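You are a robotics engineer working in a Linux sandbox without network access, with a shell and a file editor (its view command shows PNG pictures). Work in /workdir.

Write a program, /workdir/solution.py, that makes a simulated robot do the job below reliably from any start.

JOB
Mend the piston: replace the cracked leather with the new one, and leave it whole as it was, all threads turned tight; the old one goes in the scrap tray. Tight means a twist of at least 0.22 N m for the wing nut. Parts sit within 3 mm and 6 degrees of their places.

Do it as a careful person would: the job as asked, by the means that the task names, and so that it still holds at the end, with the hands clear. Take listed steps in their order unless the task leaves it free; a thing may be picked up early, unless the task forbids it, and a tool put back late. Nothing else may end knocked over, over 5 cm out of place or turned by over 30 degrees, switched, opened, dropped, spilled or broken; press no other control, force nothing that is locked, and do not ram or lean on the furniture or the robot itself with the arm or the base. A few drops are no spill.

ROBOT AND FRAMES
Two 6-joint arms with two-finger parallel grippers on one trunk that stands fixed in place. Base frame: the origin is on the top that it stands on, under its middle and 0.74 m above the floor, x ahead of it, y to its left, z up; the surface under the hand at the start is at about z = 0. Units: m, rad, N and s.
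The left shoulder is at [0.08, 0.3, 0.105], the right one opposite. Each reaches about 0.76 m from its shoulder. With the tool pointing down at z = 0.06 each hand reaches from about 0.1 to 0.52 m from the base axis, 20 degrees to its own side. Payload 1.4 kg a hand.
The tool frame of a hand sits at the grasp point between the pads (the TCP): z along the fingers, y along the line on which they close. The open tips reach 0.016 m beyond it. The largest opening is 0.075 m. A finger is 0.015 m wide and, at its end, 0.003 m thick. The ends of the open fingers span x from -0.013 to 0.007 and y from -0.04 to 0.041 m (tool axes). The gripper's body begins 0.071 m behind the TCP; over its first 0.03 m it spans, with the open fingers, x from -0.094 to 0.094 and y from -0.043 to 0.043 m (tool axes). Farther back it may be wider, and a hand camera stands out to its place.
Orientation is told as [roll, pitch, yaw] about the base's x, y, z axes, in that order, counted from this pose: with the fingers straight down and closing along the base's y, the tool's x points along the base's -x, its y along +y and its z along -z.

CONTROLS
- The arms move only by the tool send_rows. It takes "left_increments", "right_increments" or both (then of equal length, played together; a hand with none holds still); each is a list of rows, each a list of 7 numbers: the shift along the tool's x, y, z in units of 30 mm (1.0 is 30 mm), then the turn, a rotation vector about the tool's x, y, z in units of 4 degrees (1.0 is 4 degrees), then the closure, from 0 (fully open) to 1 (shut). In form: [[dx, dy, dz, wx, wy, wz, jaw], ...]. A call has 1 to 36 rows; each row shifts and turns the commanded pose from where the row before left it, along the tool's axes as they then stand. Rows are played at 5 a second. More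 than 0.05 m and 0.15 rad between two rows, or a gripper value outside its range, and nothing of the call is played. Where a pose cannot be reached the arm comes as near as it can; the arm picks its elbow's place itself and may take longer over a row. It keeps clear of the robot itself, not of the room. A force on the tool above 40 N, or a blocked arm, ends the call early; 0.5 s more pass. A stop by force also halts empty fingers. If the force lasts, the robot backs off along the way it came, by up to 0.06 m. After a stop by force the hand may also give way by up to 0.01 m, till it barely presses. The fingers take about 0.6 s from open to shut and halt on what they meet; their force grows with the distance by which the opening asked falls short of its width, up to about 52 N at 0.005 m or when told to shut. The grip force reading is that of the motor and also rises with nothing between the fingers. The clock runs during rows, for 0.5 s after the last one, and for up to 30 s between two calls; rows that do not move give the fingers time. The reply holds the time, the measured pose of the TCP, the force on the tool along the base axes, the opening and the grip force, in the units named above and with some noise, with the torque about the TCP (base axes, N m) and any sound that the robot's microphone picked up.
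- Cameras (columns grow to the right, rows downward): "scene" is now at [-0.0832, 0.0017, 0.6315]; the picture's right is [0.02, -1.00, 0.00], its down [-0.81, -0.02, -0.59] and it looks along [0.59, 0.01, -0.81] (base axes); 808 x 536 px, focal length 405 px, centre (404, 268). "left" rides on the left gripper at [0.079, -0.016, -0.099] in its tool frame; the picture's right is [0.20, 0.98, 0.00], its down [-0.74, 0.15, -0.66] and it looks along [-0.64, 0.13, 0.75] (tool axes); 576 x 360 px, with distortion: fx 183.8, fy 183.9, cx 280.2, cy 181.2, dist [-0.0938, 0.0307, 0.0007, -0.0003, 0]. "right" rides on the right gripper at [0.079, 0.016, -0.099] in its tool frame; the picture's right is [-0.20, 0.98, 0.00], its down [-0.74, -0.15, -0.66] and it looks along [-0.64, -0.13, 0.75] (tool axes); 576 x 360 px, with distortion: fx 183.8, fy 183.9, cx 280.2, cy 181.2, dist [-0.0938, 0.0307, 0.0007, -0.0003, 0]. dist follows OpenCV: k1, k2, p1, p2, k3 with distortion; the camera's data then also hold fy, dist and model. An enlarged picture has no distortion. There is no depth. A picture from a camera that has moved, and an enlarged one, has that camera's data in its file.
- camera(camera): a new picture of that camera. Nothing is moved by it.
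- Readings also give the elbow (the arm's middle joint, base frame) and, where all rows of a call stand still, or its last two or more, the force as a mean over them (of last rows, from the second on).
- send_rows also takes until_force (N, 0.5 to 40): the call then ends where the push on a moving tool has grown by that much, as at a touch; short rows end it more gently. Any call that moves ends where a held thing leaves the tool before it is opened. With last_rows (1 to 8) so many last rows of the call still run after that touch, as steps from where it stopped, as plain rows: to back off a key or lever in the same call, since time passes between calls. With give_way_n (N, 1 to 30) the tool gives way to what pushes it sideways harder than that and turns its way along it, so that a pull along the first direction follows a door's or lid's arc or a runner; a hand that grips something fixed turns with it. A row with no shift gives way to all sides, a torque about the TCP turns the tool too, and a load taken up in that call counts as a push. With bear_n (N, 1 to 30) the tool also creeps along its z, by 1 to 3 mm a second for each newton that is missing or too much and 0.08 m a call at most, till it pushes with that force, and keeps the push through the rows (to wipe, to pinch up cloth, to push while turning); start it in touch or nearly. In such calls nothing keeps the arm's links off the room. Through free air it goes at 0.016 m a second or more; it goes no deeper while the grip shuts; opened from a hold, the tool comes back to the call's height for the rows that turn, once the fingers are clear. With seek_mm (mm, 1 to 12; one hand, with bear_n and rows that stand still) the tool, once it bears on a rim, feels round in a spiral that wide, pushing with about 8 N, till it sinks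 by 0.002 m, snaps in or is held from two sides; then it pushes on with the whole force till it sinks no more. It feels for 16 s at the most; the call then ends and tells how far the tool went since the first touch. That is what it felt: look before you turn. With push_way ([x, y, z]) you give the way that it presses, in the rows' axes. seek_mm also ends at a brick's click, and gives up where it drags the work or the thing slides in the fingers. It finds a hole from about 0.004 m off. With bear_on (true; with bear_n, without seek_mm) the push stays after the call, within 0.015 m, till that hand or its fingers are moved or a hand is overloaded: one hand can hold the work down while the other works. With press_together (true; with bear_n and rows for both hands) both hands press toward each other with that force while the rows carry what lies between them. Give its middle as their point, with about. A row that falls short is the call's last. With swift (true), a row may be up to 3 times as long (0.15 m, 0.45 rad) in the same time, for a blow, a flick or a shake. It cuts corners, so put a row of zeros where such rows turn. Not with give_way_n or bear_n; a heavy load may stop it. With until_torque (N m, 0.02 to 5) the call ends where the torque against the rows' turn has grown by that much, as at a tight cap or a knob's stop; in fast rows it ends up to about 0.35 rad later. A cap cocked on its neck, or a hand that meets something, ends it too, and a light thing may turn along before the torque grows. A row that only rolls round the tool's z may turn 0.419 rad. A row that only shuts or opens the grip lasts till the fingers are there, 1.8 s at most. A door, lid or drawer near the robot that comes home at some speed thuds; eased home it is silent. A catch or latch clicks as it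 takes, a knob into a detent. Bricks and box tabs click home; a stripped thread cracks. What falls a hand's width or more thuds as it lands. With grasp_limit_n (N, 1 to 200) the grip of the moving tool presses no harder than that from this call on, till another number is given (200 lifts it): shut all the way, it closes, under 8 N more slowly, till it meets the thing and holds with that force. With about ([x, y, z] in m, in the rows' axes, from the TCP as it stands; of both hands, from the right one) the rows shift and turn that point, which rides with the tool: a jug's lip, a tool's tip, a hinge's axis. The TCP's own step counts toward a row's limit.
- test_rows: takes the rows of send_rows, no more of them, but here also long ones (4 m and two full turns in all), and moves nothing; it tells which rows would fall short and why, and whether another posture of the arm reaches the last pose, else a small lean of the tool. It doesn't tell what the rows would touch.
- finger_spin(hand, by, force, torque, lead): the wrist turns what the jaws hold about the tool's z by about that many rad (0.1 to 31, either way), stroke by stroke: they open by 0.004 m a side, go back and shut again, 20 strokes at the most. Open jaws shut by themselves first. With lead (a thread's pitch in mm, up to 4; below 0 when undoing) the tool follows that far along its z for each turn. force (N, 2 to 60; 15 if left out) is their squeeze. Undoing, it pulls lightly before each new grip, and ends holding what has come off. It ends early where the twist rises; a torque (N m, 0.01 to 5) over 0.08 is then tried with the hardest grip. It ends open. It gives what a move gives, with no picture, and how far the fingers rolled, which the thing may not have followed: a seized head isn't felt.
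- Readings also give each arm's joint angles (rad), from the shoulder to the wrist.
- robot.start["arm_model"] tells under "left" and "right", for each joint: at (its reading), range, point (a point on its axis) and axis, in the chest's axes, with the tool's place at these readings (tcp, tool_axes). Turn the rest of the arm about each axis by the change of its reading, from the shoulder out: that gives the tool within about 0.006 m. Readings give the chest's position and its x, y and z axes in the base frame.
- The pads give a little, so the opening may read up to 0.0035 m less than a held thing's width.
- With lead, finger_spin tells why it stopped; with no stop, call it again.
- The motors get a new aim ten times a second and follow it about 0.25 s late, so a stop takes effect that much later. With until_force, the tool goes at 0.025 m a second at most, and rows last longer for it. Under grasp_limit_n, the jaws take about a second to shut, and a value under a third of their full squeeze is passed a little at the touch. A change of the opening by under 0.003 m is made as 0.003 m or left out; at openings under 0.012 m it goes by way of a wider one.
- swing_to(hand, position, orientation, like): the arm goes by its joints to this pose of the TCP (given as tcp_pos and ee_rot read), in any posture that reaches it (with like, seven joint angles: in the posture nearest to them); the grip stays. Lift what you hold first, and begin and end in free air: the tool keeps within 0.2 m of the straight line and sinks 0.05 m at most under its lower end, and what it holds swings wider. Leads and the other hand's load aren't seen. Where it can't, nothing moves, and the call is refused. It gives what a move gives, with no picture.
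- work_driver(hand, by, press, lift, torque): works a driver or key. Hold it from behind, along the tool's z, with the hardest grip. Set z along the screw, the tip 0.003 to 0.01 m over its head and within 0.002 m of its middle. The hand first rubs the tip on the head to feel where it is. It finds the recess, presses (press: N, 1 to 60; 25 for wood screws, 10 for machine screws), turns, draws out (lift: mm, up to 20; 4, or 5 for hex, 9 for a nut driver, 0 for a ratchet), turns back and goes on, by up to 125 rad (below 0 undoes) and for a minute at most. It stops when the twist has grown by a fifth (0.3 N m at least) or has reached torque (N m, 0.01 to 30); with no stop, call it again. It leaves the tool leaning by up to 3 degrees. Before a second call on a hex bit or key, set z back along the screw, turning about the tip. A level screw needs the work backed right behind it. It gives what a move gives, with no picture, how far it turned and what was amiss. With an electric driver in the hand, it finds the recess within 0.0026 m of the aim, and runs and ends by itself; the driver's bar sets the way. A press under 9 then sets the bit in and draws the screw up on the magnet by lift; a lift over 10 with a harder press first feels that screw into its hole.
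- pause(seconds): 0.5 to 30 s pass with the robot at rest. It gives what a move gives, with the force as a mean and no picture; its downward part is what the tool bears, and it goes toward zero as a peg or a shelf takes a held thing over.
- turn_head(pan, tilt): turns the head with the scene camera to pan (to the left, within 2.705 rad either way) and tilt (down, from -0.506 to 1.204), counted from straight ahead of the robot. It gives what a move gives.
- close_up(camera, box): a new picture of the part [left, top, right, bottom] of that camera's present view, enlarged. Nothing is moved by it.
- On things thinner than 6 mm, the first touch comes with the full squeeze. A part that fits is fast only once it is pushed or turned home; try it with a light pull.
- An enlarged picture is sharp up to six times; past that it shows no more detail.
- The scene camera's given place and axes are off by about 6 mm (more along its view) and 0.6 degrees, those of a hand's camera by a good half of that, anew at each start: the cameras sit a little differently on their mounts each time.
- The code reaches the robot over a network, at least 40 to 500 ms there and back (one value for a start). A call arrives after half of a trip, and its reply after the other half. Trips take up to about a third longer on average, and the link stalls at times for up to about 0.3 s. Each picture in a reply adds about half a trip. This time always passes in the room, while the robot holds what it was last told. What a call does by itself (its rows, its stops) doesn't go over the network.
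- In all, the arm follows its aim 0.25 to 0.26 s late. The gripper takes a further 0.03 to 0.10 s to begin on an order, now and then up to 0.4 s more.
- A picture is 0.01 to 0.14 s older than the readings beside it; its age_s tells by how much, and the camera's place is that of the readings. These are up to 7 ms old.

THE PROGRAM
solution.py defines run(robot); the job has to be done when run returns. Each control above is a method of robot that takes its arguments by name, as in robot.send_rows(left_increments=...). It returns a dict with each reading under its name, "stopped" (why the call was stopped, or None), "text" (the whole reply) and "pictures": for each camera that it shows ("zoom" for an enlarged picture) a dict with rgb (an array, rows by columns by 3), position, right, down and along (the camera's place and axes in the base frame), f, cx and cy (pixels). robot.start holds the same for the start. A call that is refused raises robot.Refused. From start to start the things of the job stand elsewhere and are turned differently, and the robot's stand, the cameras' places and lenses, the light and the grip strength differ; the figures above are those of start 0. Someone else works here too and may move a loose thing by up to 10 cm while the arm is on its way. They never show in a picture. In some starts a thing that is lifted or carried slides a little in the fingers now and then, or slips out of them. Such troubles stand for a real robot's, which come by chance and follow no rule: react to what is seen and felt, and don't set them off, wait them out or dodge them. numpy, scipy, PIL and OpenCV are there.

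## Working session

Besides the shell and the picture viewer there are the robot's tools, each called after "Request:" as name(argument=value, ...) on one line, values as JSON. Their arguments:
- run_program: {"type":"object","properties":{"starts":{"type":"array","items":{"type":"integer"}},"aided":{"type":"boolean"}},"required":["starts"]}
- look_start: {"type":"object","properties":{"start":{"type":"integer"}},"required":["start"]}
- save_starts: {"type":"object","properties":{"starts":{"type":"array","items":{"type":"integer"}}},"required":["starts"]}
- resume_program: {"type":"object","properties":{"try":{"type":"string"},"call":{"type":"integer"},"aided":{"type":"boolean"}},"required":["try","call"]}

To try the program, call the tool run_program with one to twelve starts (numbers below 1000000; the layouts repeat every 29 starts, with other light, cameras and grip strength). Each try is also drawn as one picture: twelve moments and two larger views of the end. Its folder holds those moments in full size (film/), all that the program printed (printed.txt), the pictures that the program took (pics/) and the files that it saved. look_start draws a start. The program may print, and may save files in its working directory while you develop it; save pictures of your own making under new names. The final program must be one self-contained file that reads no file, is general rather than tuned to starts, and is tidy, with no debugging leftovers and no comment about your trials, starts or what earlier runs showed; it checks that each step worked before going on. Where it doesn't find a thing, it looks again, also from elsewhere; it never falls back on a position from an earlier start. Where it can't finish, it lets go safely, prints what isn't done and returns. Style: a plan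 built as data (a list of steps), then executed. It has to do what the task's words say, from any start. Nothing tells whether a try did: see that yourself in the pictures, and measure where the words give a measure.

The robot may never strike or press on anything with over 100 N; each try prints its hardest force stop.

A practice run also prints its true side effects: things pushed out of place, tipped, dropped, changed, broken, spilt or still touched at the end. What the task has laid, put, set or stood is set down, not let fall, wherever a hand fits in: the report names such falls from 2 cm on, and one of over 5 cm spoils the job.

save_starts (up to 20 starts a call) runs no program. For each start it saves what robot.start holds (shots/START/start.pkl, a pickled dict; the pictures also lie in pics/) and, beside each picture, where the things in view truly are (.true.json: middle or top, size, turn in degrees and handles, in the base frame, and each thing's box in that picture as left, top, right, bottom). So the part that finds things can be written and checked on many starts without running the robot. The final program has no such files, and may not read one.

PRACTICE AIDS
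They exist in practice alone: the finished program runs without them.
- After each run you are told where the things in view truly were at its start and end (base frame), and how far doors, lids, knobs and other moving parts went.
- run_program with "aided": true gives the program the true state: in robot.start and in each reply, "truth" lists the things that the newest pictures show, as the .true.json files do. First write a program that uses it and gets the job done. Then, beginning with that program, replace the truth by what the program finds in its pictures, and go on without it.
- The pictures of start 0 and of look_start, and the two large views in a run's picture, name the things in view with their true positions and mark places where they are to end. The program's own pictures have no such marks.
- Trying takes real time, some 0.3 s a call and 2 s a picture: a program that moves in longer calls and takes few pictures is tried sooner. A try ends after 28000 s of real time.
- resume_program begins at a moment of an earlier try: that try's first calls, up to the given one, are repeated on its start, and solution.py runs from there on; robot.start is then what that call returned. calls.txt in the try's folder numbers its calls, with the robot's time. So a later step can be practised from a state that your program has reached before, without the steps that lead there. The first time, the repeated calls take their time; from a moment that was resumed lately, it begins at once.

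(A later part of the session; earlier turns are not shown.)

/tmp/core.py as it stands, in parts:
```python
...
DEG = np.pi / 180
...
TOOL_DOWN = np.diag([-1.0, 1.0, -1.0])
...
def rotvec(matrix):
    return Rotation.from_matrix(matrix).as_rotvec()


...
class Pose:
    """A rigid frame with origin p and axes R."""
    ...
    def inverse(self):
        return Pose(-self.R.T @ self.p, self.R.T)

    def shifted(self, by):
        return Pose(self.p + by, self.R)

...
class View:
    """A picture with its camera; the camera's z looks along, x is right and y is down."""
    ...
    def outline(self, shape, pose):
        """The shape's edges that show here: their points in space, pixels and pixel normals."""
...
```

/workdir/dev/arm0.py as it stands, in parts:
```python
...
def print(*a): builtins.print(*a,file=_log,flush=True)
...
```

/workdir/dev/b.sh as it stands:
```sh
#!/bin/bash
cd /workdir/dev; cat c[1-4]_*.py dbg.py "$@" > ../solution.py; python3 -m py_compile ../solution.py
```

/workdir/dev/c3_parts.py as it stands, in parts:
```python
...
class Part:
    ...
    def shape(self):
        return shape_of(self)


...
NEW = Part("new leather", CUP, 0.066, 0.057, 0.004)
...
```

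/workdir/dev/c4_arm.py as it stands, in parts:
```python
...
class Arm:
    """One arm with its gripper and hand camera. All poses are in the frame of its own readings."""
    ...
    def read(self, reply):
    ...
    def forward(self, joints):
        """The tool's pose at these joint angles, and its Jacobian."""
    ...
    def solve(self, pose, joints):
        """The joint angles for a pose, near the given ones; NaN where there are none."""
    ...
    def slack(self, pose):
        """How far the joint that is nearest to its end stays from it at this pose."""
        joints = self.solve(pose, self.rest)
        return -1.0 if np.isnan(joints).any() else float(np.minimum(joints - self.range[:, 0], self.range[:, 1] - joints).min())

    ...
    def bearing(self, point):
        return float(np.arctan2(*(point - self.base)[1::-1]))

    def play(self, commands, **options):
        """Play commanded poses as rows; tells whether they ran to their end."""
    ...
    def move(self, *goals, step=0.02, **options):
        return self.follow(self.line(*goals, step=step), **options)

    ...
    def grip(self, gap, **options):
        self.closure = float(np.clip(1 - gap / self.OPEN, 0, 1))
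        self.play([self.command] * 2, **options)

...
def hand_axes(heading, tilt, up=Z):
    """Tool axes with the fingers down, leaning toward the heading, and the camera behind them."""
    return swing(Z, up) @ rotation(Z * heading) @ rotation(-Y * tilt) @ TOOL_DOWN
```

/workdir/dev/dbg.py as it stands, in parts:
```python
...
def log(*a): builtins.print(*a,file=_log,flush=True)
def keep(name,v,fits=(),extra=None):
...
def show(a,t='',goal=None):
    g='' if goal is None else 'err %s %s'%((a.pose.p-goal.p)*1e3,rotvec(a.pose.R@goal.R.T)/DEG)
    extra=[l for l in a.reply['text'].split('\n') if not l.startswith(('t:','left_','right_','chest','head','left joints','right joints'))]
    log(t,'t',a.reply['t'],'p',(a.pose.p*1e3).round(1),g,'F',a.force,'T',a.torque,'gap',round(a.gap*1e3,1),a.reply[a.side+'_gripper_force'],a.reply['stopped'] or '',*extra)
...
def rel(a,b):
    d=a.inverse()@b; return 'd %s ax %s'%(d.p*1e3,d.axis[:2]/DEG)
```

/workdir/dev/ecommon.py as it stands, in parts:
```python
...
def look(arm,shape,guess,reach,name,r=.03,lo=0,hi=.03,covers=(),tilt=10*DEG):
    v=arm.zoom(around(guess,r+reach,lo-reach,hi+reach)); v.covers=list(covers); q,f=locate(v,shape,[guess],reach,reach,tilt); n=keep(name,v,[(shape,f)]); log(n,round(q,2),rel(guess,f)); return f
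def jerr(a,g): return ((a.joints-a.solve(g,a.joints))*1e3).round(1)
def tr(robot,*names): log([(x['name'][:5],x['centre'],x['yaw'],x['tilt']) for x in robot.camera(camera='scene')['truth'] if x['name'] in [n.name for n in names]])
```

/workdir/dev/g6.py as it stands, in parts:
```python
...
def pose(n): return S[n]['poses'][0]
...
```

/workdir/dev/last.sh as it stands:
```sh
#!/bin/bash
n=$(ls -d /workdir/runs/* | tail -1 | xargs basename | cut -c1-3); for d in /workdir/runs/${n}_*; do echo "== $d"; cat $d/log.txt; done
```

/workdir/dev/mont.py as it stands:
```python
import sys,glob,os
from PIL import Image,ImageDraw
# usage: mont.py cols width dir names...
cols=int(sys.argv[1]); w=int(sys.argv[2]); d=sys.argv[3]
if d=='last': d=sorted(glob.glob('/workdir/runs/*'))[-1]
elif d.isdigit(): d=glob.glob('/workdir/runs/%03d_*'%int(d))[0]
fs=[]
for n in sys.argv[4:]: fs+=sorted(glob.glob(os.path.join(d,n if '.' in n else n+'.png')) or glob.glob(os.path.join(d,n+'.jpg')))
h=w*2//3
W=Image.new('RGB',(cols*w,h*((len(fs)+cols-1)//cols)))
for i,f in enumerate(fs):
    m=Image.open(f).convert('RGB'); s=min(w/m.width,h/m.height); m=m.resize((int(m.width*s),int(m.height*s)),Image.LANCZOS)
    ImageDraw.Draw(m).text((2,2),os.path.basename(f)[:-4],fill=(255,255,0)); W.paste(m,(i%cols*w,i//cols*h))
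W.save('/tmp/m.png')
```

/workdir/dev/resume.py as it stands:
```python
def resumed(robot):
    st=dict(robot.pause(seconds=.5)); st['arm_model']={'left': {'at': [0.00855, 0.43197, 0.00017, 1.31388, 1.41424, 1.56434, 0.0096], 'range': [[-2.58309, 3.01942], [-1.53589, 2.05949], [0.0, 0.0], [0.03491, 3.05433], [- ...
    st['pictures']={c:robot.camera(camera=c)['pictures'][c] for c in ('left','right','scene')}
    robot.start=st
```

```bash
cd /workdir/dev; ./last.sh | cut -c1-220; python3 mont.py 4 450 last 'o00[5-9]*.jpg' 'o01*.jpg'; tail -2 $(ls -d ../runs/* | tail -1)/calls.txt
```

```text
== /workdir/runs/016_start0
000_held 0.68 d [-2.15 -0.49  1.22] ax [0.89 0.18]
fingers 0.8503649635036497 d [-1.58  4.64 -4.53] ax [ 0. -0.] [ 0.    0.   -0.26]
[ 0. -0.  0.]
present t 568.4 p [317.4  28.6 199. ] err [ 1.37 -1.72  8.79] [-1.22 -1.05 -0.13] F [-1.   0.8 -0.4] T [0.07 0.05 0.01] gap 46.8 26.3 
[  3.5   1.5 -12.6 -27.9   1.6  18.7] [  0.   -12.42 -12.86 -48.86   1.91  13.19]
002_held 0.66 d [-0.74  2.53 -1.5 ] ax [-0.04 -0.17]
b near t 575.0 p [317.6 -66.1 197.7]  F [-2.7 -1.4  1.3] T [-0.01  0.    0.03] gap 74.9 0.0 
003_bview 0.62 d [-17.01 -22.27  -6.59] ax [ 1.36 -1.77]
004_bview 0.68 d [-0.04 -0.43  1.47] ax [-3.18  0.11]
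b at t 579.8 p [301.  -10.6 218.1] err [ 0.77  0.16 -1.41] [ 0.03 -0.03 -0.37] F [-0.9 -0.5  0.6] T [-0.05  0.   -0.01] gap 74.9 0.2 
005_bview 0.68 d [-0.54  1.49 -0.26] ax [ 0.17 -0.05]
d [-1.08  0.08  0.8 ] ax [-0.19 -0.02]
b grip t 582.0 p [301.4 -10.3 217.6]  F [-1.8 -2.   0.2] T [-0.01 -0.02 -0.01] gap 55.7 26.3 
006_bview 0.55 d [ 0.37 -1.39  0.27] ax [0.25 0.3 ]
pull t 584.0 p [301.2 -15.2 217.8]  F [2.  2.3 0.5] T [ 0.    0.03 -0.03] gap 51.1 1.7 stopped in row 4 (right hand): the held thing left the tool; the commanded pose is now the measured one stopped in row 4 (right hand)
   a t 584.0 p [316.4  28.3 198.6]  F [ 0.5  0.  -0.9] T [ 0.01 -0.01  0.06] gap 46.8 26.7 stopped in row 4 (right hand): the held thing left the tool; the commanded pose is now the measured one stopped in row 4 (right h
007_leather 0.38 d [ 3.07 -1.08  1.83] ax [ 0.69 -0.1 ]
pull t 586.4 p [300.8 -22.7 215.6]  F [ 0.6  0.4 -0.3] T [ 0.03 -0.01 -0.01] gap 51.4 0.6 
   a t 586.4 p [316.4  28.6 195.9]  F [-0.4 -0.2 -1.6] T [-0.01  0.02  0.  ] gap 46.8 26.0 
008_leather 0.35 d [ 1.45 -0.01 -4.65] ax [-1.07  0.16]
pull t 590.8 p [302.  -50.1 217.2]  F [ 2.2  1.  -1. ] T [ 0.03 -0.02  0.  ] gap 51.4 1.0 
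   a t 590.8 p [316.3  28.7 195.6]  F [ 0.7  0.1 -1.5] T [-0.01 -0.03  0.  ] gap 46.8 26.0 
009_leather 0.35 d [ 2.34 -1.6  -4.15] ax [ 0.6  -0.08]
d [-5.78  2.12 -3.53] ax [19.11  0.5 ]
010_held 0.77 d [ 0.26 -0.13 -0.45] ax [-0.08 -0.06]
[('brass', [0.309, 0.009, 0.204], 4.0, 92), ('crack', [0.312, -0.047, 0.207], -9.0, 83)]
011_leather 0.3 d [-4.91 -1.68  2.21] ax [-0.26 -0.11]
touch t 602.5 p [ 368.  -101.    24.4]  F [-1.1 -0.3 -1.1] T [ 0.06 -0.03 -0.01] gap 51.4 1.0 stopped in row 10 (right hand): the force on the tool changed by as much as was asked; the commanded pose now lies on the row'
012_leather 0.37 d [2.2  2.99 8.26] ax [ 0.85 -0.53]
over t 618.4 p [347.4 492.6  54.1] err [-2.6  2.6  3.1] [1.16 1.38 0.59] F [ 0.6 -0.3 -0.1] T [-0.07  0.03  0.02] gap 46.8 26.2 
[  5.2   1.7 -16.   23.5  33.6   4.4] [  0.   -12.39 -10.71 -13.     1.67  -0.4 ]
013_held 0.76 d [-1.36 -1.91  1.92] ax [ 0.05 -0.03]
touch t 621.7 p [338.2 489.9  31.2]  F [-0.7 -0.1 -0.3] T [ 0.02 -0.05 -0.01] gap 46.8 26.0 stopped in row 8 (left hand): the force on the tool changed by as much as was asked; the commanded pose now lies on the row's li
014_parked 0.89 d [-13.47  -1.17   0.15] ax [2.5  1.41]
[('new l', [0.374, 0.094, 0.008], -98.0, 0), ('brass', [0.339, 0.496, 0.015], -23.0, 0), ('crack', [0.369, -0.099, 0.012], 89.0, 180)]
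293 628.7 s send_rows
294 629.0 s camera
```

View /tmp/m.png

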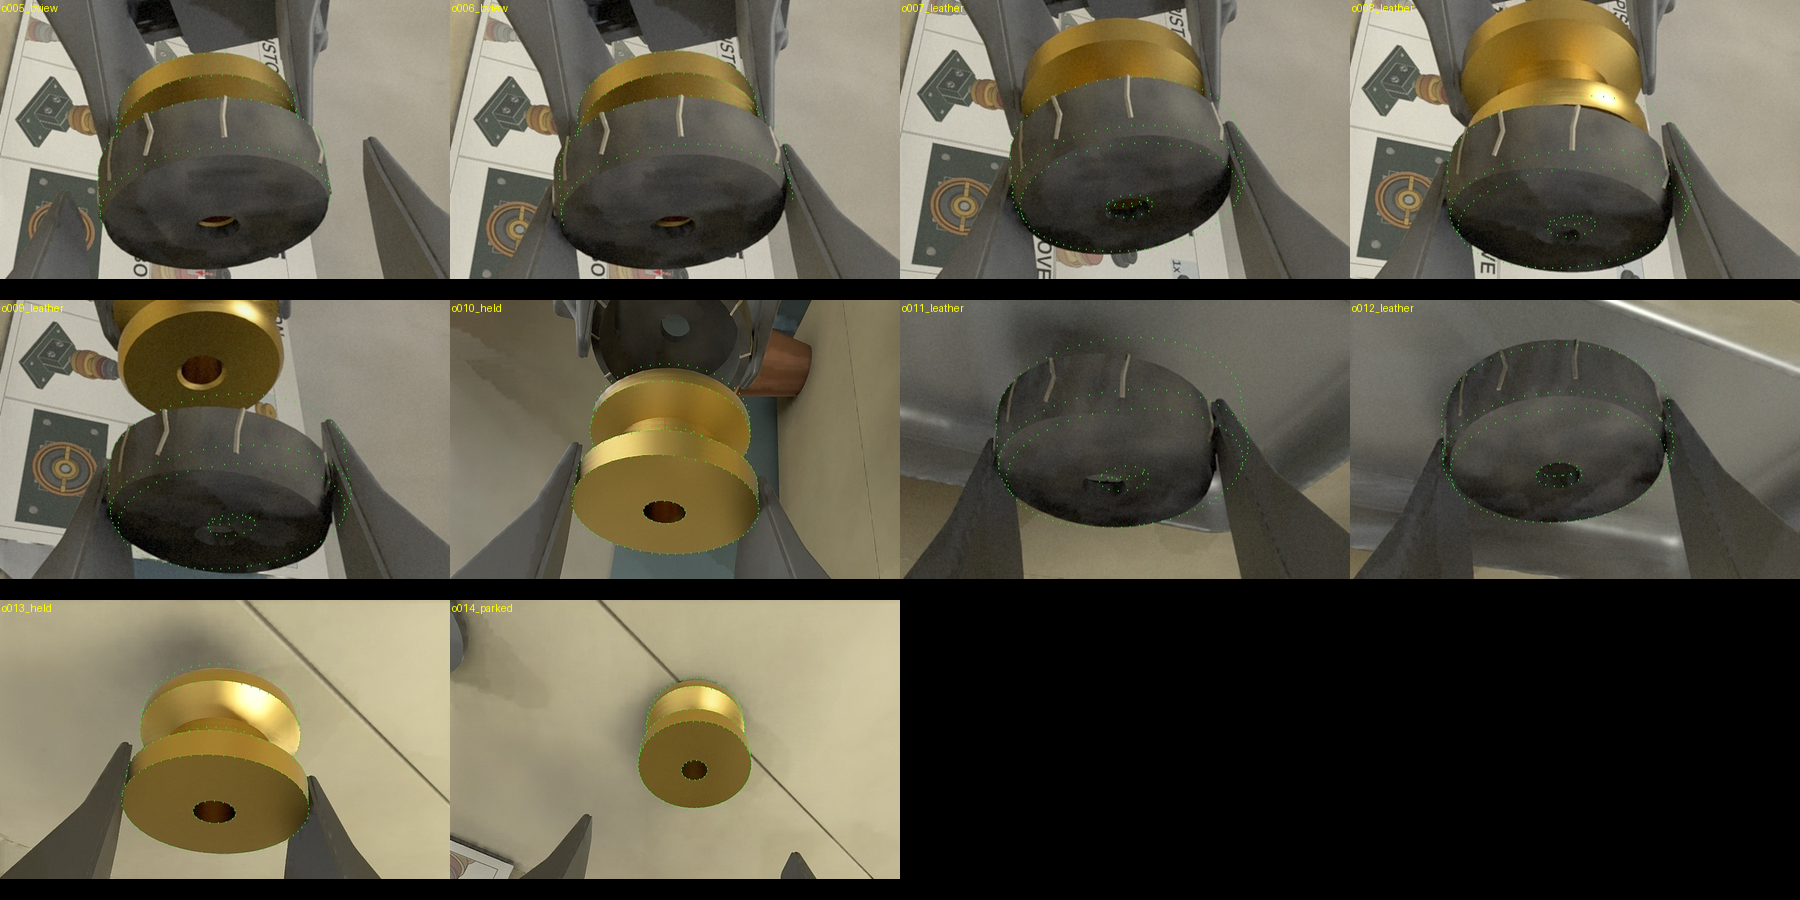

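```bash
cd /workdir; grep -h "touch" runs/016_start0/log.txt | cut -c95-600; grep -h "left the tool" runs/016_start0/log.txt | head -1| cut -c95-700; grep -rhi "swing" runs/0*/log.txt runs/0*/printed.txt | head -5 | cut -c1-400; grep -n "swing_to" dev/*.py | head
```

```text
stopped in row 10 (right hand): the force on the tool changed by as much as was asked; the commanded pose now lies on the row's line, as far along as the tool got stopped in row 10 (right hand): the force on the tool changed by as much as was asked; the commanded pose now lies on the row's line, as far along as the tool got
opped in row 8 (left hand): the force on the tool changed by as much as was asked; the commanded pose now lies on the row's line, as far along as the tool got stopped in row 8 (left hand): the force on the tool changed by as much as was asked; the commanded pose now lies on the row's line, as far along as the tool got
 in row 4 (right hand): the held thing left the tool; the commanded pose is now the measured one stopped in row 4 (right hand): the held thing left the tool; the commanded pose is now the measured one
```

```bash
cd /workdir/dev; cat >> resume.py <<'E'
def sync(a,pose):
    r=a.robot.swing_to(hand=a.side,position=[float(v) for v in pose.p],orientation=[float(v) for v in Rotation.from_matrix(pose.R@TOOL_DOWN).as_euler('xyz')])
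    a.read(r); a.command=pose; show(a,'sync',pose)
E
cat > e10.py <<'E'
def run(robot):
    resumed(robot)
    a=Arm(robot,'left'); a.mount_error=np.array([-.0035,-.0007,.0015])
    g0=Pose([.29,.15,.19],hand_axes(-.58,20*DEG)); sync(a,g0.shifted(Z*.01)); log(jerr(a,a.command))
    rng=np.random.default_rng(1)
    def dither(g,amps,hold,trim=0):
        q=a.solve(g,a.joints); cs=[]
        for i,k in enumerate(amps): cs+=[a.forward(q+trim+a.FRICTION*k*(-1)**i)[0]]*hold
        a.play(cs+[a.forward(q+trim)[0]])
    def rep(n,g): log(n,jerr(a,g),((a.pose([0,0,.02])-g([0,0,.02]))*1e3).round(2),(rotvec(a.pose.R@g.R.T)/DEG).round(2))
    for i in range(5):
        g=g0.shifted(rng.normal(size=3)*.003); a.move(g); rep('ff',g)
    for amps,hold in ((np.linspace(1.7,.7,8),2),(np.linspace(1.6,.6,16),2),(np.linspace(2.5,.7,24),1),(np.linspace(1.6,.6,10),3)):
        for i in range(5):
            g=g0.shifted(rng.normal(size=3)*.003); dither(g,amps,hold); rep('d%d/%d'%(len(amps),hold),g)
    # slow ramp to see stick-slip
    g=g0; a.move(g); q=a.solve(g,a.joints)
    for s in list(np.arange(0,2.01,.15))+list(np.arange(0,-2.01,-.15)):
        a.play([a.forward(q+a.FRICTION*s)[0]]); log('ramp %.2f'%s,jerr(a,g))
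E
./b.sh ecommon.py resume.py e10.py
```

```text
(no output)
```

Request:
resume_program(try="016_start0", call=294, aided=true)

```text
start 0: the program ran to its end; ended at 793 s after 59 calls; force stops 0; side effects: none; picture: runs/017_start0/film.png
truly, at the start (base frame, m): new leather middle [0.374, 0.094, 0.008], turned -98.0 degrees; brass valve seat middle [0.29, 0.15, 0.084], turned -90.0 degrees; red valve disc middle [0.29, 0.15, 0.104], turned -90.0 degrees; iron valve weight middle [0.29, 0.15, 0.119], turned -90.0 degrees; steel collar middle [0.29, 0.15, 0.136], turned -90.0 degrees; wing nut middle [0.29, 0.15, 0.154], turned -90.0 degrees; cracked leather middle [0.29, 0.15, 0.073], turned -90.0 degrees; scrap top [0.37, -0.1, 0.004], turned -90.0 degrees; piston leaflet middle [0.614, 0.278, 0.133], turned -91.0 degrees; scrap tray middle [0.37, -0.1, 0.012], turned -90.0 degrees; seedling pot middle [0.65, -0.44, 0.043], turned 0.0 degrees
truly, at the end (base frame, m): new leather middle [0.374, 0.094, 0.008], turned -98.0 degrees; brass valve seat middle [0.339, 0.496, 0.015], turned -23.0 degrees; red valve disc middle [0.251, 0.462, 0.005], turned -18.0 degrees; iron valve weight middle [0.382, 0.39, 0.011], turned -42.0 degrees; steel collar middle [0.382, 0.39, 0.028], turned -41.0 degrees; wing nut middle [0.285, 0.382, 0.012], turned 86.0 degrees; cracked leather middle [0.369, -0.099, 0.012], turned 89.0 degrees; scrap top [0.366, -0.094, 0.004], turned -90.0 degrees; scrap tray middle [0.366, -0.094, 0.012], turned -90.0 degrees; piston leaflet middle [0.614, 0.278, 0.133], turned -91.0 degrees; seedling pot middle [0.65, -0.44, 0.043], turned 0.0 degrees
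```

```bash
cd /workdir/dev; ./last.sh | cut -c1-320
```

```text
== /workdir/runs/017_start0
sync t 633.2 p [286.8 153.1 198.5] err [-3.2  3.1 -1.5] [ 0.18  0.57 -0.34] F [-0.6  1.4 -1.8] T [-0.01  0.03 -0.03] gap 74.9 0.0 
[-5.5 -8.4 11.9  6.6 -6.5 -9.9]
ff [ 0.4 -1.   0.5  2.5  2.5  1.3] [-0.54  0.7  -0.01] [0.15 0.04 0.1 ]
ff [ 3.9 -5.8  3.8  0.   5.3  0.8] [-1.02  0.53  0.37] [ 0.16 -0.24 -0.07]
ff [ 2.1  8.7 -3.   1.4  1.   2.9] [ 0.4  -0.86 -1.44] [0.22 0.34 0.06]
ff [2.1 4.4 0.3 0.3 1.1 2.9] [-0.16 -0.53 -1.27] [0.16 0.24 0.06]
ff [ 5.1 -2.4  4.4 -1.8  9.   0.1] [-0.31  0.51 -0.55] [ 0.41 -0.26 -0.11]
d8/2 [ 1.6 -0.1  5.4 -2.2  0.2  0.5] [-0.65 -0.09 -1.44] [ 0.1   0.15 -0.06]
d8/2 [-1.4 -3.1  3.6 -0.4 -2.1 -0.3] [-0.67  0.44 -0.22] [-0.09  0.06  0.02]
d8/2 [-0.5  1.1  2.9 -1.9 -2.2 -0.5] [-0.13 -0.19 -1.03] [-0.03  0.16 -0.04]
d8/2 [ 1.1  3.4  4.9 -4.1  1.9  0.2] [ 0.29 -0.16 -2.1 ] [ 0.22  0.14 -0.02]
d8/2 [-2.5  2.1 -4.1  7.1 -1.2 -3.3] [-0.42  1.01  0.31] [ 0.16  0.24 -0.06]
d16/2 [-0.6 -4.3  6.6 -0.3  2.1  0.3] [-0.96  1.3  -0.78] [0.15 0.04 0.1 ]
d16/2 [-0.5 -0.6  7.1 -4.5  2.5  1.4] [ 0.07  0.63 -1.7 ] [0.15 0.04 0.15]
d16/2 [-1.2 -1.5  1.6 -4.1 -3.4 -4. ] [ 0.47 -0.45  0.12] [-0.21 -0.13 -0.21]
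d16/2 [-0.3 -1.5  3.4 -0.8  3.2  0.7] [-0.11  0.85 -0.56] [ 0.17 -0.04  0.12]
d16/2 [ 0.5  0.9  4.1 -6.9  2.9 -0.4] [ 1.08 -0.24 -1.09] [ 0.07 -0.18  0.  ]
d24/1 [ 1.9  5.  -2.   2.1  4.3  0.8] [ 0.27  0.11 -0.82] [0.34 0.12 0.02]
d24/1 [-1.   2.1  0.1 -0.1 -0.3 -1. ] [ 0.29  0.15 -0.58] [ 0.06  0.1  -0.  ]
d24/1 [-5.5 -0.1  4.6 -2.5 -1.8 -5.1] [ 0.52  1.33 -1.21] [ 0.06  0.1  -0.  ]
d24/1 [ 0.5 -1.7  6.6 -4.8  1.1 -2.4] [-0.03  0.23 -1.24] [ 0.09 -0.06 -0.13]
d24/1 [-3.3 -0.2  5.  -2.7 -1.5 -4.1] [ 0.22  0.86 -1.27] [ 0.06  0.1  -0.06]
d10/3 [-2.2 -0.8  3.8 -2.9  0.9 -3. ] [ 0.45  0.81 -0.75] [ 0.09 -0.06 -0.02]
d10/3 [-1.6 -1.1 10.7 -6.5  2.1 -2.5] [ 0.1   1.08 -2.52] [0.23 0.06 0.  ]
d10/3 [ -1.7  -4.7  14.4 -11.7   3.4  -4.4] [ 0.57  1.17 -2.44] [ 0.16 -0.24 -0.07]
d10/3 [-0.1  3.9  5.6 -4.5  2.4  0.8] [ 0.48  0.22 -2.44] [0.25 0.18 0.1 ]
d10/3 [ 0.9  3.   5.  -3.   2.7  1.8] [ 0.08  0.13 -2.09] [0.25 0.18 0.1 ]
ramp 0.00 [-3.   0.7  7.3 -5.8 -2.7 -1.9]
ramp 0.15 [-2.5  0.6  7.4 -5.8 -2.5 -1.4]
ramp 0.30 [ 0.4  0.5  7.4 -5.9  3.8 -0.6]
ramp 0.45 [-0.2  0.5  7.9 -6.3  3.6 -1.1]
ramp 0.60 [ 0.6 -0.1  9.2 -7.   3.9 -0.4]
ramp 0.75 [-1.1 -0.4 10.9 -5.5  2.  -0.1]
ramp 0.90 [ 1.3  1.4 11.5 -2.8  5.1  0.3]
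ramp 1.05 [ 0.4  2.2 18.8 -1.9  4.8 -0.6]
ramp 1.20 [ 0.6  1.8 19.5 -2.3  4.9 -0.4]
ramp 1.35 [-0.1  6.9 18.7  2.5  4.7 -1.1]
ramp 1.50 [ 0.7  7.  20.3  2.8  4.9 -0.3]
ramp 1.65 [ 1.  10.2 20.3  5.6  6.   2.9]
ramp 1.80 [ 1.9 10.2 20.7  5.1  6.2  3.7]
ramp 1.95 [ 0.8 11.7 22.   4.4  5.9  2.7]
ramp 0.00 [-2.4  7.8 18.8  3.5  1.9 -0.4]
ramp -0.15 [-3.6  5.9 12.8  2.4  1.9 -0.5]
ramp -0.30 [-3.7 -2.8 13.9 -1.1  2.5 -4.4]
ramp -0.45 [-4.7 -2.3 13.5 -1.1  0.8 -3.5]
ramp -0.60 [-6.6 -0.4  3.7  0.7  0.5 -4.3]
ramp -0.75 [-7.8 -0.1  2.6 -0.4 -2.7 -7.4]
ramp -0.90 [-5.6 -1.1  2.6 -1.4 -0.3 -6.2]
ramp -1.05 [-7.1 -5.9  1.8 -9.9 -2.2 -5.7]
ramp -1.20 [-7.1 -5.9  1.8 -9.9 -2.2 -5.7]
ramp -1.35 [ -8.7  -6.2  -0.6 -10.1  -2.8  -7.2]
ramp -1.50 [ -8.1  -7.1  -1.3 -11.5  -4.  -10.3]
ramp -1.65 [-10.  -10.   -2.2 -11.6 -11.1 -10.3]
ramp -1.80 [-10.4 -13.8  -4.1 -12.9 -11.3 -10.6]
ramp -1.95 [-10.7 -14.8  -6.6 -13.4 -11.8 -11.8]
```

```bash
cd /workdir/dev; cat > e11.py <<'E'
def run(robot):
    resumed(robot)
    a=Arm(robot,'left'); a.mount_error=np.array([-.0035,-.0007,.0015])
    N=np.array([.374,.094,0]); P=np.array([.29,.15,0]); tilt=20*DEG
    def hand(f,z,az,tilt=tilt,y=0):
        R=hand_axes(az,tilt,f.axis); return Pose(f([0,0,z])-R@[.0015,y,.013],R)
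    sync(a,hand(Pose(P),.2,a.bearing(P)))
    az=40*DEG
    a.move(hand(Pose(N),.2,az),hand(Pose(N),.06,az))
    f=look(a,NEW.shape,Pose(N),.025,'new',hi=.015)
    a.move(hand(f,.02,az)); f=look(a,NEW.shape,f,.006,'new',hi=.015)
    a.move(hand(f,.004,az),step=.005); f=look(a,NEW.shape,f,.004,'new',hi=.015); log(rel(hand(f,.004,az),a.pose))
    for gap in (.056,.052,.048,.044,.036,.075):
        a.grip(gap); a.read(robot.pause(seconds=1)); show(a,'grip %g'%gap); look(a,NEW.shape,f,.003,'new',hi=.015)
    f=look(a,NEW.shape,f,.003,'new',hi=.015)
    a.move(hand(f,.022,az)); a.grip(.02); g=hand(f,.005,az,30*DEG,.0265)
    a.move(g.shifted(Z*.02)); f=look(a,NEW.shape,f,.006,'new',hi=.015);  g=hand(f,.005,az,30*DEG,.0265); a.move(g,step=.005)
    a.grip(0,grasp_limit_n=30); show(a,'wall'); f=look(a,NEW.shape,f,.004,'new',hi=.015); held=a.pose.inverse()@f; log(rel(a.pose,f))
    a.move(a.pose.shifted(Z*.03)); f=look(a,NEW.shape,a.pose@held,.004,'new',hi=.015); held=a.pose.inverse()@f; log(rel(a.pose,f)); tr(robot,NEW)
    a.move(a.pose.shifted(Z*.15)); keep('full',View(robot.camera(camera='left')['pictures']['left']))
    keep('sc',View(robot.close_up(camera='scene',box=[250,150,450,283])['pictures']['zoom']))
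E
./b.sh ecommon.py resume.py e11.py
```

```text
(no output)
```

Request:
resume_program(try="016_start0", call=294, aided=true)

```text
start 0: the program ran to its end; ended at 685 s after 43 calls; force stops 0; side effects: wj leather is still touched; picture: runs/018_start0/film.png
truly, at the start (base frame, m): new leather middle [0.374, 0.094, 0.008], turned -98.0 degrees; brass valve seat middle [0.29, 0.15, 0.084], turned -90.0 degrees; red valve disc middle [0.29, 0.15, 0.104], turned -90.0 degrees; iron valve weight middle [0.29, 0.15, 0.119], turned -90.0 degrees; steel collar middle [0.29, 0.15, 0.136], turned -90.0 degrees; wing nut middle [0.29, 0.15, 0.154], turned -90.0 degrees; cracked leather middle [0.29, 0.15, 0.073], turned -90.0 degrees; scrap top [0.37, -0.1, 0.004], turned -90.0 degrees; piston leaflet middle [0.614, 0.278, 0.133], turned -91.0 degrees; scrap tray middle [0.37, -0.1, 0.012], turned -90.0 degrees; seedling pot middle [0.65, -0.44, 0.043], turned 0.0 degrees
truly, at the end (base frame, m): new leather middle [0.423, 0.046, 0.189], turned -91.0 degrees; brass valve seat middle [0.339, 0.496, 0.015], turned -23.0 degrees; red valve disc middle [0.251, 0.462, 0.005], turned -18.0 degrees; iron valve weight middle [0.382, 0.39, 0.011], turned -42.0 degrees; steel collar middle [0.382, 0.39, 0.028], turned -41.0 degrees; wing nut middle [0.285, 0.382, 0.012], turned 86.0 degrees; cracked leather middle [0.369, -0.099, 0.012], turned 89.0 degrees; scrap top [0.366, -0.094, 0.004], turned -90.0 degrees; scrap tray middle [0.366, -0.094, 0.012], turned -90.0 degrees; piston leaflet middle [0.614, 0.278, 0.133], turned -91.0 degrees; seedling pot middle [0.65, -0.44, 0.043], turned 0.0 degrees
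```

```bash
cd /workdir/dev; ./last.sh | cut -c1-220; python3 mont.py 4 450 last 'o00[2-9]*.jpg' 'o01*.jpg'
```

```text
== /workdir/runs/018_start0
sync t 633.2 p [285.  153.3 211.5] err [-2.46  1.64 -1.23] [-0.08  0.27 -0.34] F [-1.1  1.2 -2.7] T [ 0.   -0.03 -0.04] gap 74.9 0.0 
000_new 0.94 d [-5.96  7.08  0.39] ax [ 3.61 -0.97]
001_new 0.73 d [ 2.96 -0.44  0.75] ax [0.15 0.27]
002_new 0.68 d [ 0.82 -0.43  0.13] ax [-0.04 -0.03]
d [0.54 0.2  1.02] ax [-0.1   0.04]
grip 0.056 t 647.8 p [371.   97.5  16.1]  F [-0.3  0.6  1.4] T [-0.02 -0.06  0.01] gap 55.9 0.2 
003_new 0.67 d [ 0.87  1.19 -0.82] ax [-0.34 -0.17]
grip 0.052 t 651.6 p [371.1  97.4  16.1]  F [-0.4 -0.3  1.8] T [-0.01 -0.08 -0.04] gap 51.1 1.2 
004_new 0.37 d [ 2.78  0.19 -1.41] ax [-0.96 -0.78]
grip 0.048 t 655.4 p [371.2  97.3  16.1]  F [-0.7 -0.9  1.7] T [-0.03 -0.07 -0.02] gap 46.3 1.3 
005_new 0.28 d [ 3.46  2.2  -2.47] ax [-1.23 -0.07]
grip 0.044 t 658.9 p [371.2  97.3  16.1]  F [-0.6  0.6  2.1] T [-0.02  0.    0.  ] gap 42.7 2.1 
006_new 0.24 d [ 0.75 -0.45 -0.1 ] ax [-0.06  0.42]
grip 0.036 t 662.9 p [371.2  97.3  16.1]  F [-0.3 -0.6  2.7] T [ 0.   -0.02 -0.01] gap 35.8 4.3 
007_new 0.19 d [ 3.58  2.18 -2.43] ax [-1.29  0.07]
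grip 0.075 t 666.6 p [380.1  89.   17.5]  F [ 2.5 -2.1  1.8] T [ 0.04 -0.01  0.02] gap 74.4 0.0 
008_new 0.68 d [ 2.63 -2.03  0.23] ax [ 0.08 -0.2 ]
009_new 0.68 d [ 2.63 -2.02  0.22] ax [ 0.07 -0.2 ]
010_new 0.64 d [-0.88 -1.59  1.07] ax [-0.07 -0.13]
wall t 678.8 p [387.9  75.2  19. ]  F [-0.5  0.3  3.5] T [-0.01  0.11 -0.02] gap 3.6 31.3 
011_new 0.53 d [-3.25 -0.66  0.64] ax [-0.6 -0.8]
d [ 8.57 25.97 15.48] ax [-28.61   0.19]
012_new 0.53 d [ 0.53  1.39 -0.84] ax [-0.28 -0.1 ]
d [ 7.86 26.69 16.86] ax [-28.37   0.29]
[('new l', [0.373, 0.092, 0.036], -90.0, 1)]
```

View /tmp/m.png

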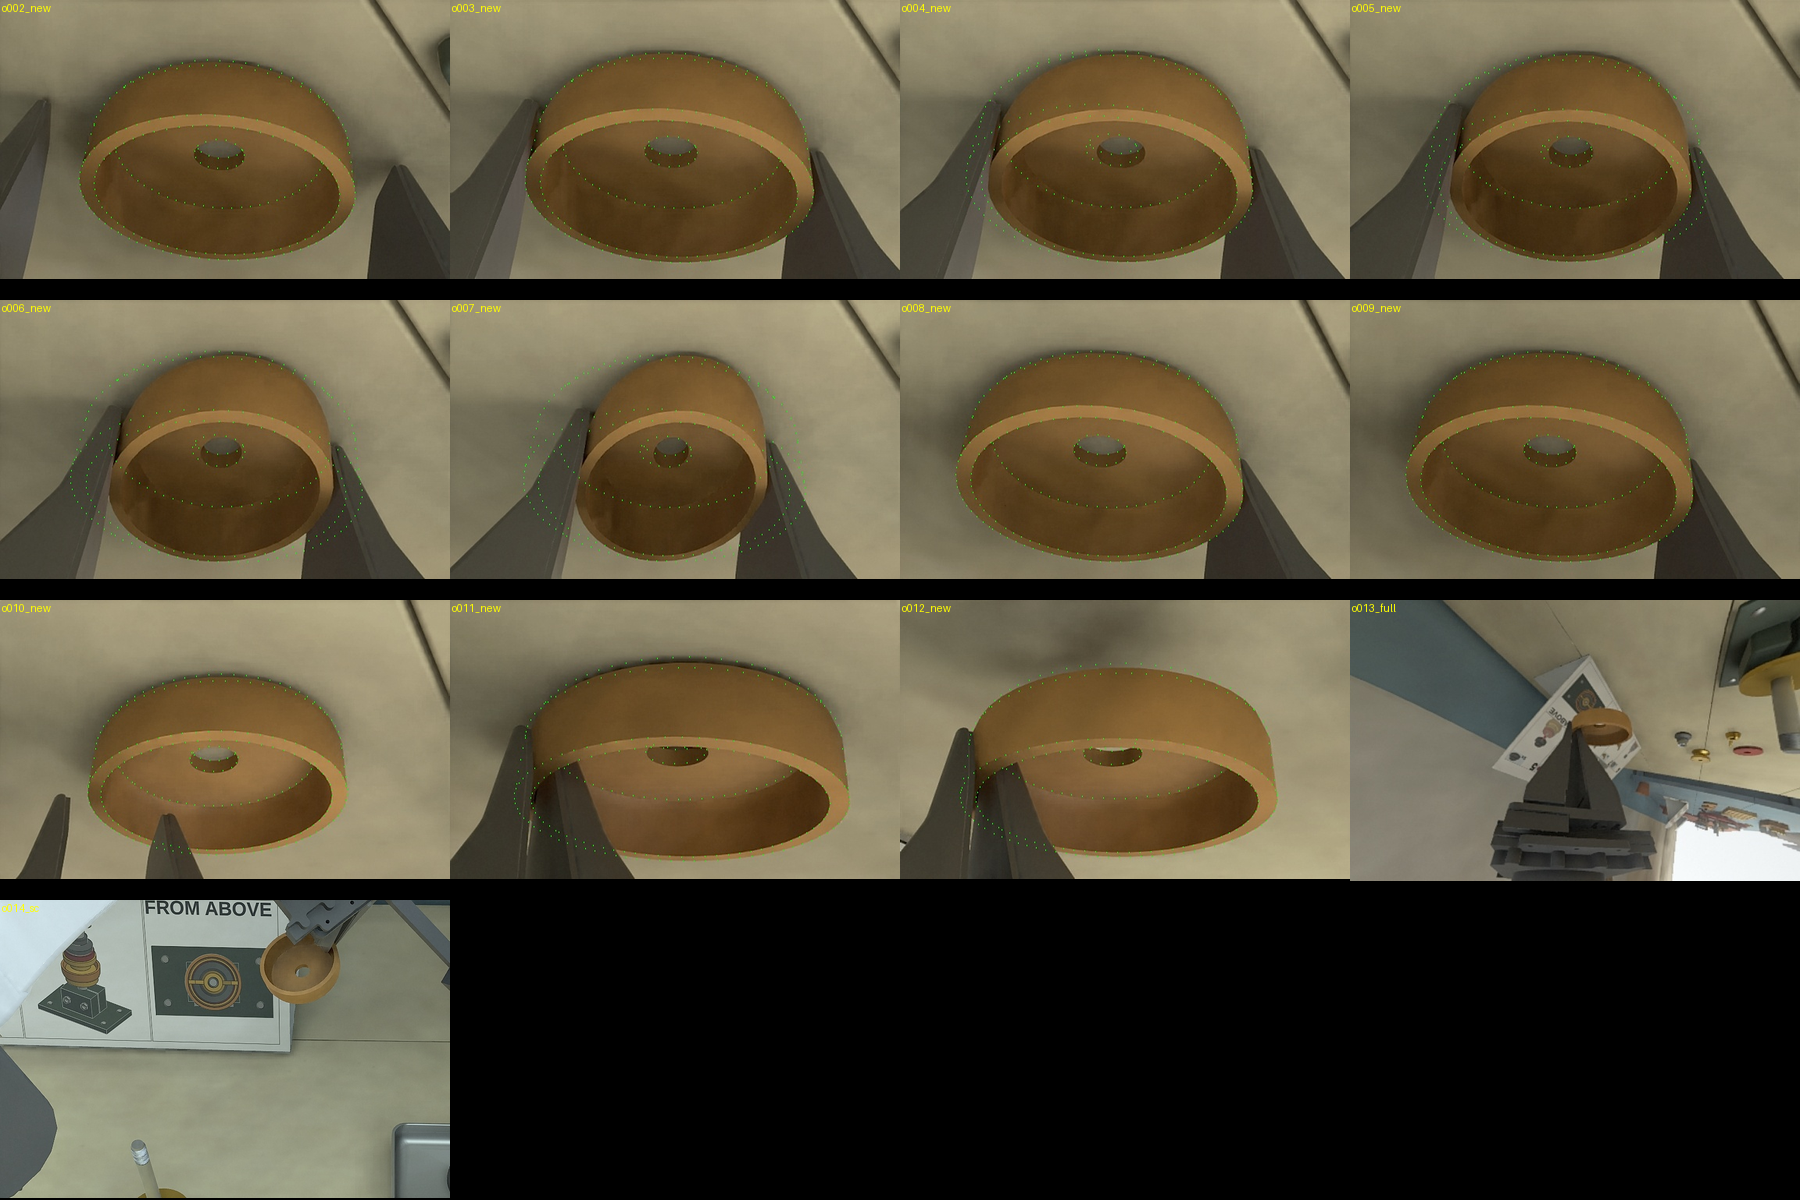

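View /workdir/runs/018_start0/film.png

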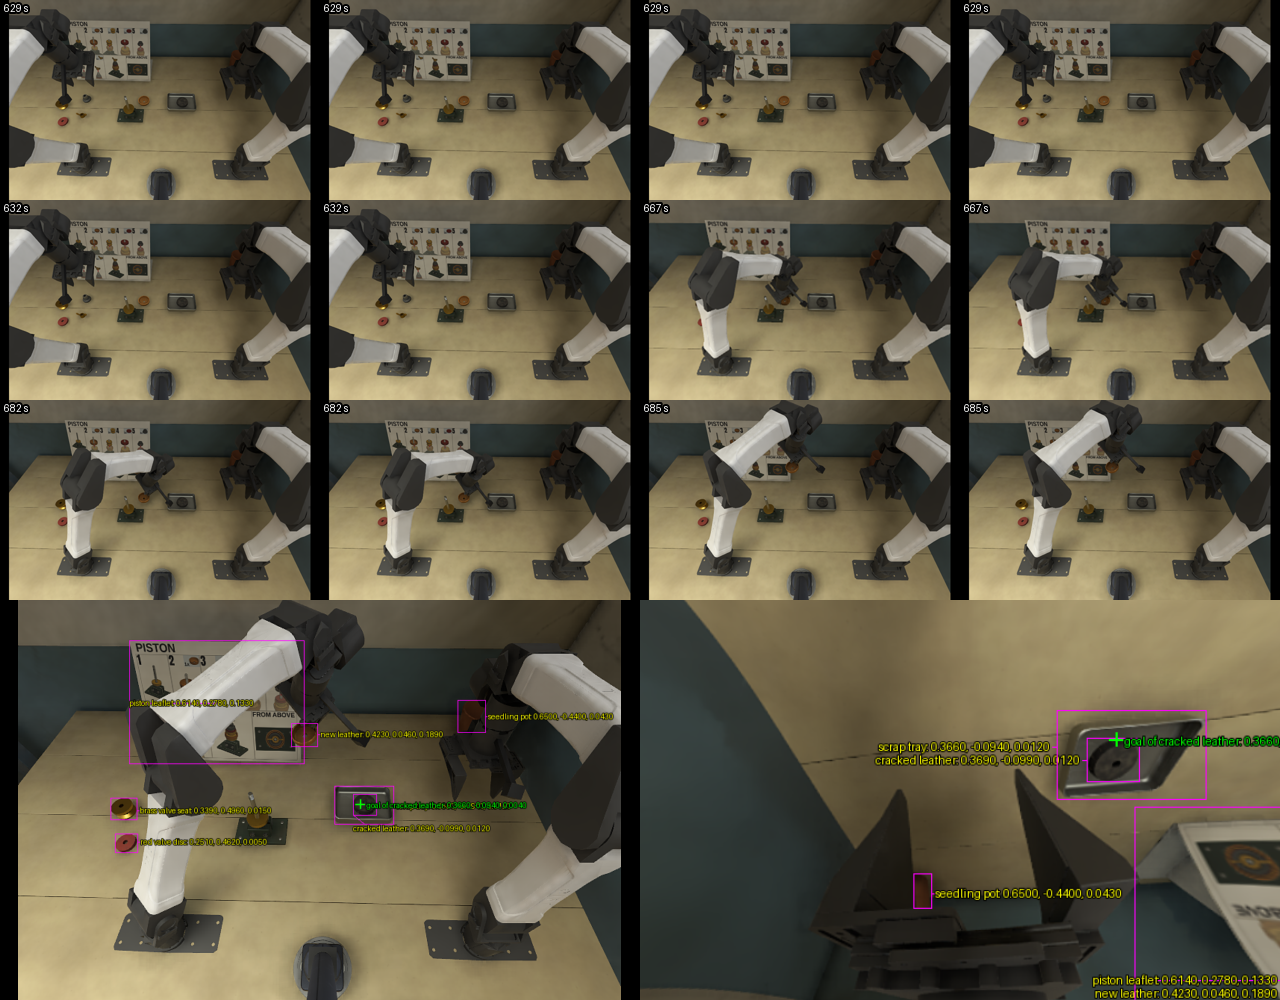

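```bash
cd /workdir; ls runs/018_start0/film; cat runs/018_start0/printed.txt | head; tail -32 runs/018_start0/calls.txt | tr '\n' ';'
```

```text
00_629s.png
01_629s.png
02_629s.png
03_629s.png
04_632s.png
05_632s.png
06_667s.png
07_667s.png
08_682s.png
09_682s.png
10_685s.png
11_685s.png
306 646.1 s send_rows;307 647.8 s pause;308 648.1 s close_up;309 649.8 s send_rows;310 651.6 s pause;311 651.9 s close_up;312 653.5 s send_rows;313 655.4 s pause;314 655.6 s close_up;315 657.1 s send_rows;316 658.9 s pause;317 659.2 s close_up;318 661.0 s send_rows;319 662.9 s pause;320 663.1 s close_up;321 664.8 s send_rows;322 666.6 s pause;323 666.9 s close_up;324 667.4 s close_up;325 669.1 s send_rows;326 672.3 s send_rows;327 673.9 s send_rows;328 674.2 s close_up;329 676.3 s send_rows;330 678.8 s send_rows;331 679.0 s close_up;332 680.7 s send_rows;333 681.0 s close_up;334 681.5 s camera;335 684.3 s send_rows;336 684.6 s camera;337 685.0 s close_up;
```

```bash
cd /workdir/dev; cat > off.py <<'E'
import pickle,glob,os,sys,json
_d=os.getcwd(); os.chdir('/tmp')
exec(''.join(open(f).read() for f in sorted(glob.glob('/workdir/dev/c[1-9]_*.py'))))
os.chdir(_d); np.set_printoptions(precision=2,suppress=True,linewidth=200)
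class Fake:
    def __init__(s,n): s.start=pickle.load(open(f'/workdir/shots/{n}/start.pkl','rb')); s.truth={t['name']:t for t in json.load(open(f'/workdir/shots/{n}/pics/000_scene.true.json'))}
def load(run,name):
    d=glob.glob('/workdir/runs/%03d_*'%run)[0] if isinstance(run,int) else '/workdir/runs/'+run
    S=pickle.load(open(d+'/shots.pkl','rb')); name=[k for k in S if k.startswith(name)][0]; m=S[name]
    m['rgb']=cv2.imread(d+'/'+name+'.png')[...,::-1].copy(); v=View(m); v.poses=[Pose(*p) for p in m['poses']]; v.extra=m['extra']; return v
def draw(v,fits,k=1):
    im=cv2.resize((255*(v.rgb/255.)**.7).astype(np.uint8),None,fx=k,fy=k,interpolation=cv2.INTER_CUBIC)
    for s,p in fits:
        for u in v.outline(s,p)[1]: im[int(round((u[1]+.5)*k-.5)),int(round((u[0]+.5)*k-.5))]=(0,255,0)
    return im
def save(ims,cols,f='/tmp/m.png'):
    h=max(i.shape[0] for i in ims); w=max(i.shape[1] for i in ims); W=np.zeros((h*((len(ims)+cols-1)//cols),w*cols,3),np.uint8)
    for k,i in enumerate(ims): W[k//cols*h:k//cols*h+i.shape[0],k%cols*w:k%cols*w+i.shape[1]]=i
    cv2.imwrite(f,W[...,::-1])
E
cat > g7.py <<'E'
exec(open('off.py').read())
r=Fake(0)
for side,P in (('left',(.29,.15)),('right',(.29,-.05)),('left',(.19,.15)),('right',(.29,.15))):
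    a=Arm(r,side); P=np.array([*P,0]); az=a.bearing(P); print(side,P)
    for tilt,z in ((0,.15),(0,.167),(15,.167),(20,.167),(20,.2),(35,.18)):
        print(' tilt',tilt,'z',z,np.array([a.slack(Pose(P+Z*z,hand_axes(az+ro*DEG,tilt*DEG)))/DEG for ro in (-110,-90,-60,-30,0,30,60,90,110)]).round(0))
print(a.pivots,a.axes,a.rest_pose.p)
E
python3 g7.py; python3 - <<'E'
import json
for n in range(29):
    T={t['name']:t for t in json.load(open(f'/workdir/shots/{n}/pics/000_scene.true.json'))}
    g=lambda k:(T[k]['centre'][:2],T[k]['yaw']) if k in T else None
    print(n,g('wing nut')[0],'new',g('new leather') and g('new leather')[0],'tray',g('scrap tray'),'leaf',g('piston leaflet'),[k for k in T if k not in('new leather','brass valve seat','red valve disc','iron valve weight','steel collar','wing nut','cracked leather','scrap','piston leaflet','scrap tray','seedling pot')])
E
```

```text
Traceback (most recent call last):
  File "/workdir/dev/g7.py", line 2, in <module>
    r=Fake(0)
  File "<string>", line 6, in __init__
TypeError: string indices must be integers, not 'str'
Traceback (most recent call last):
  File "<stdin>", line 3, in <module>
TypeError: string indices must be integers, not 'str'
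```

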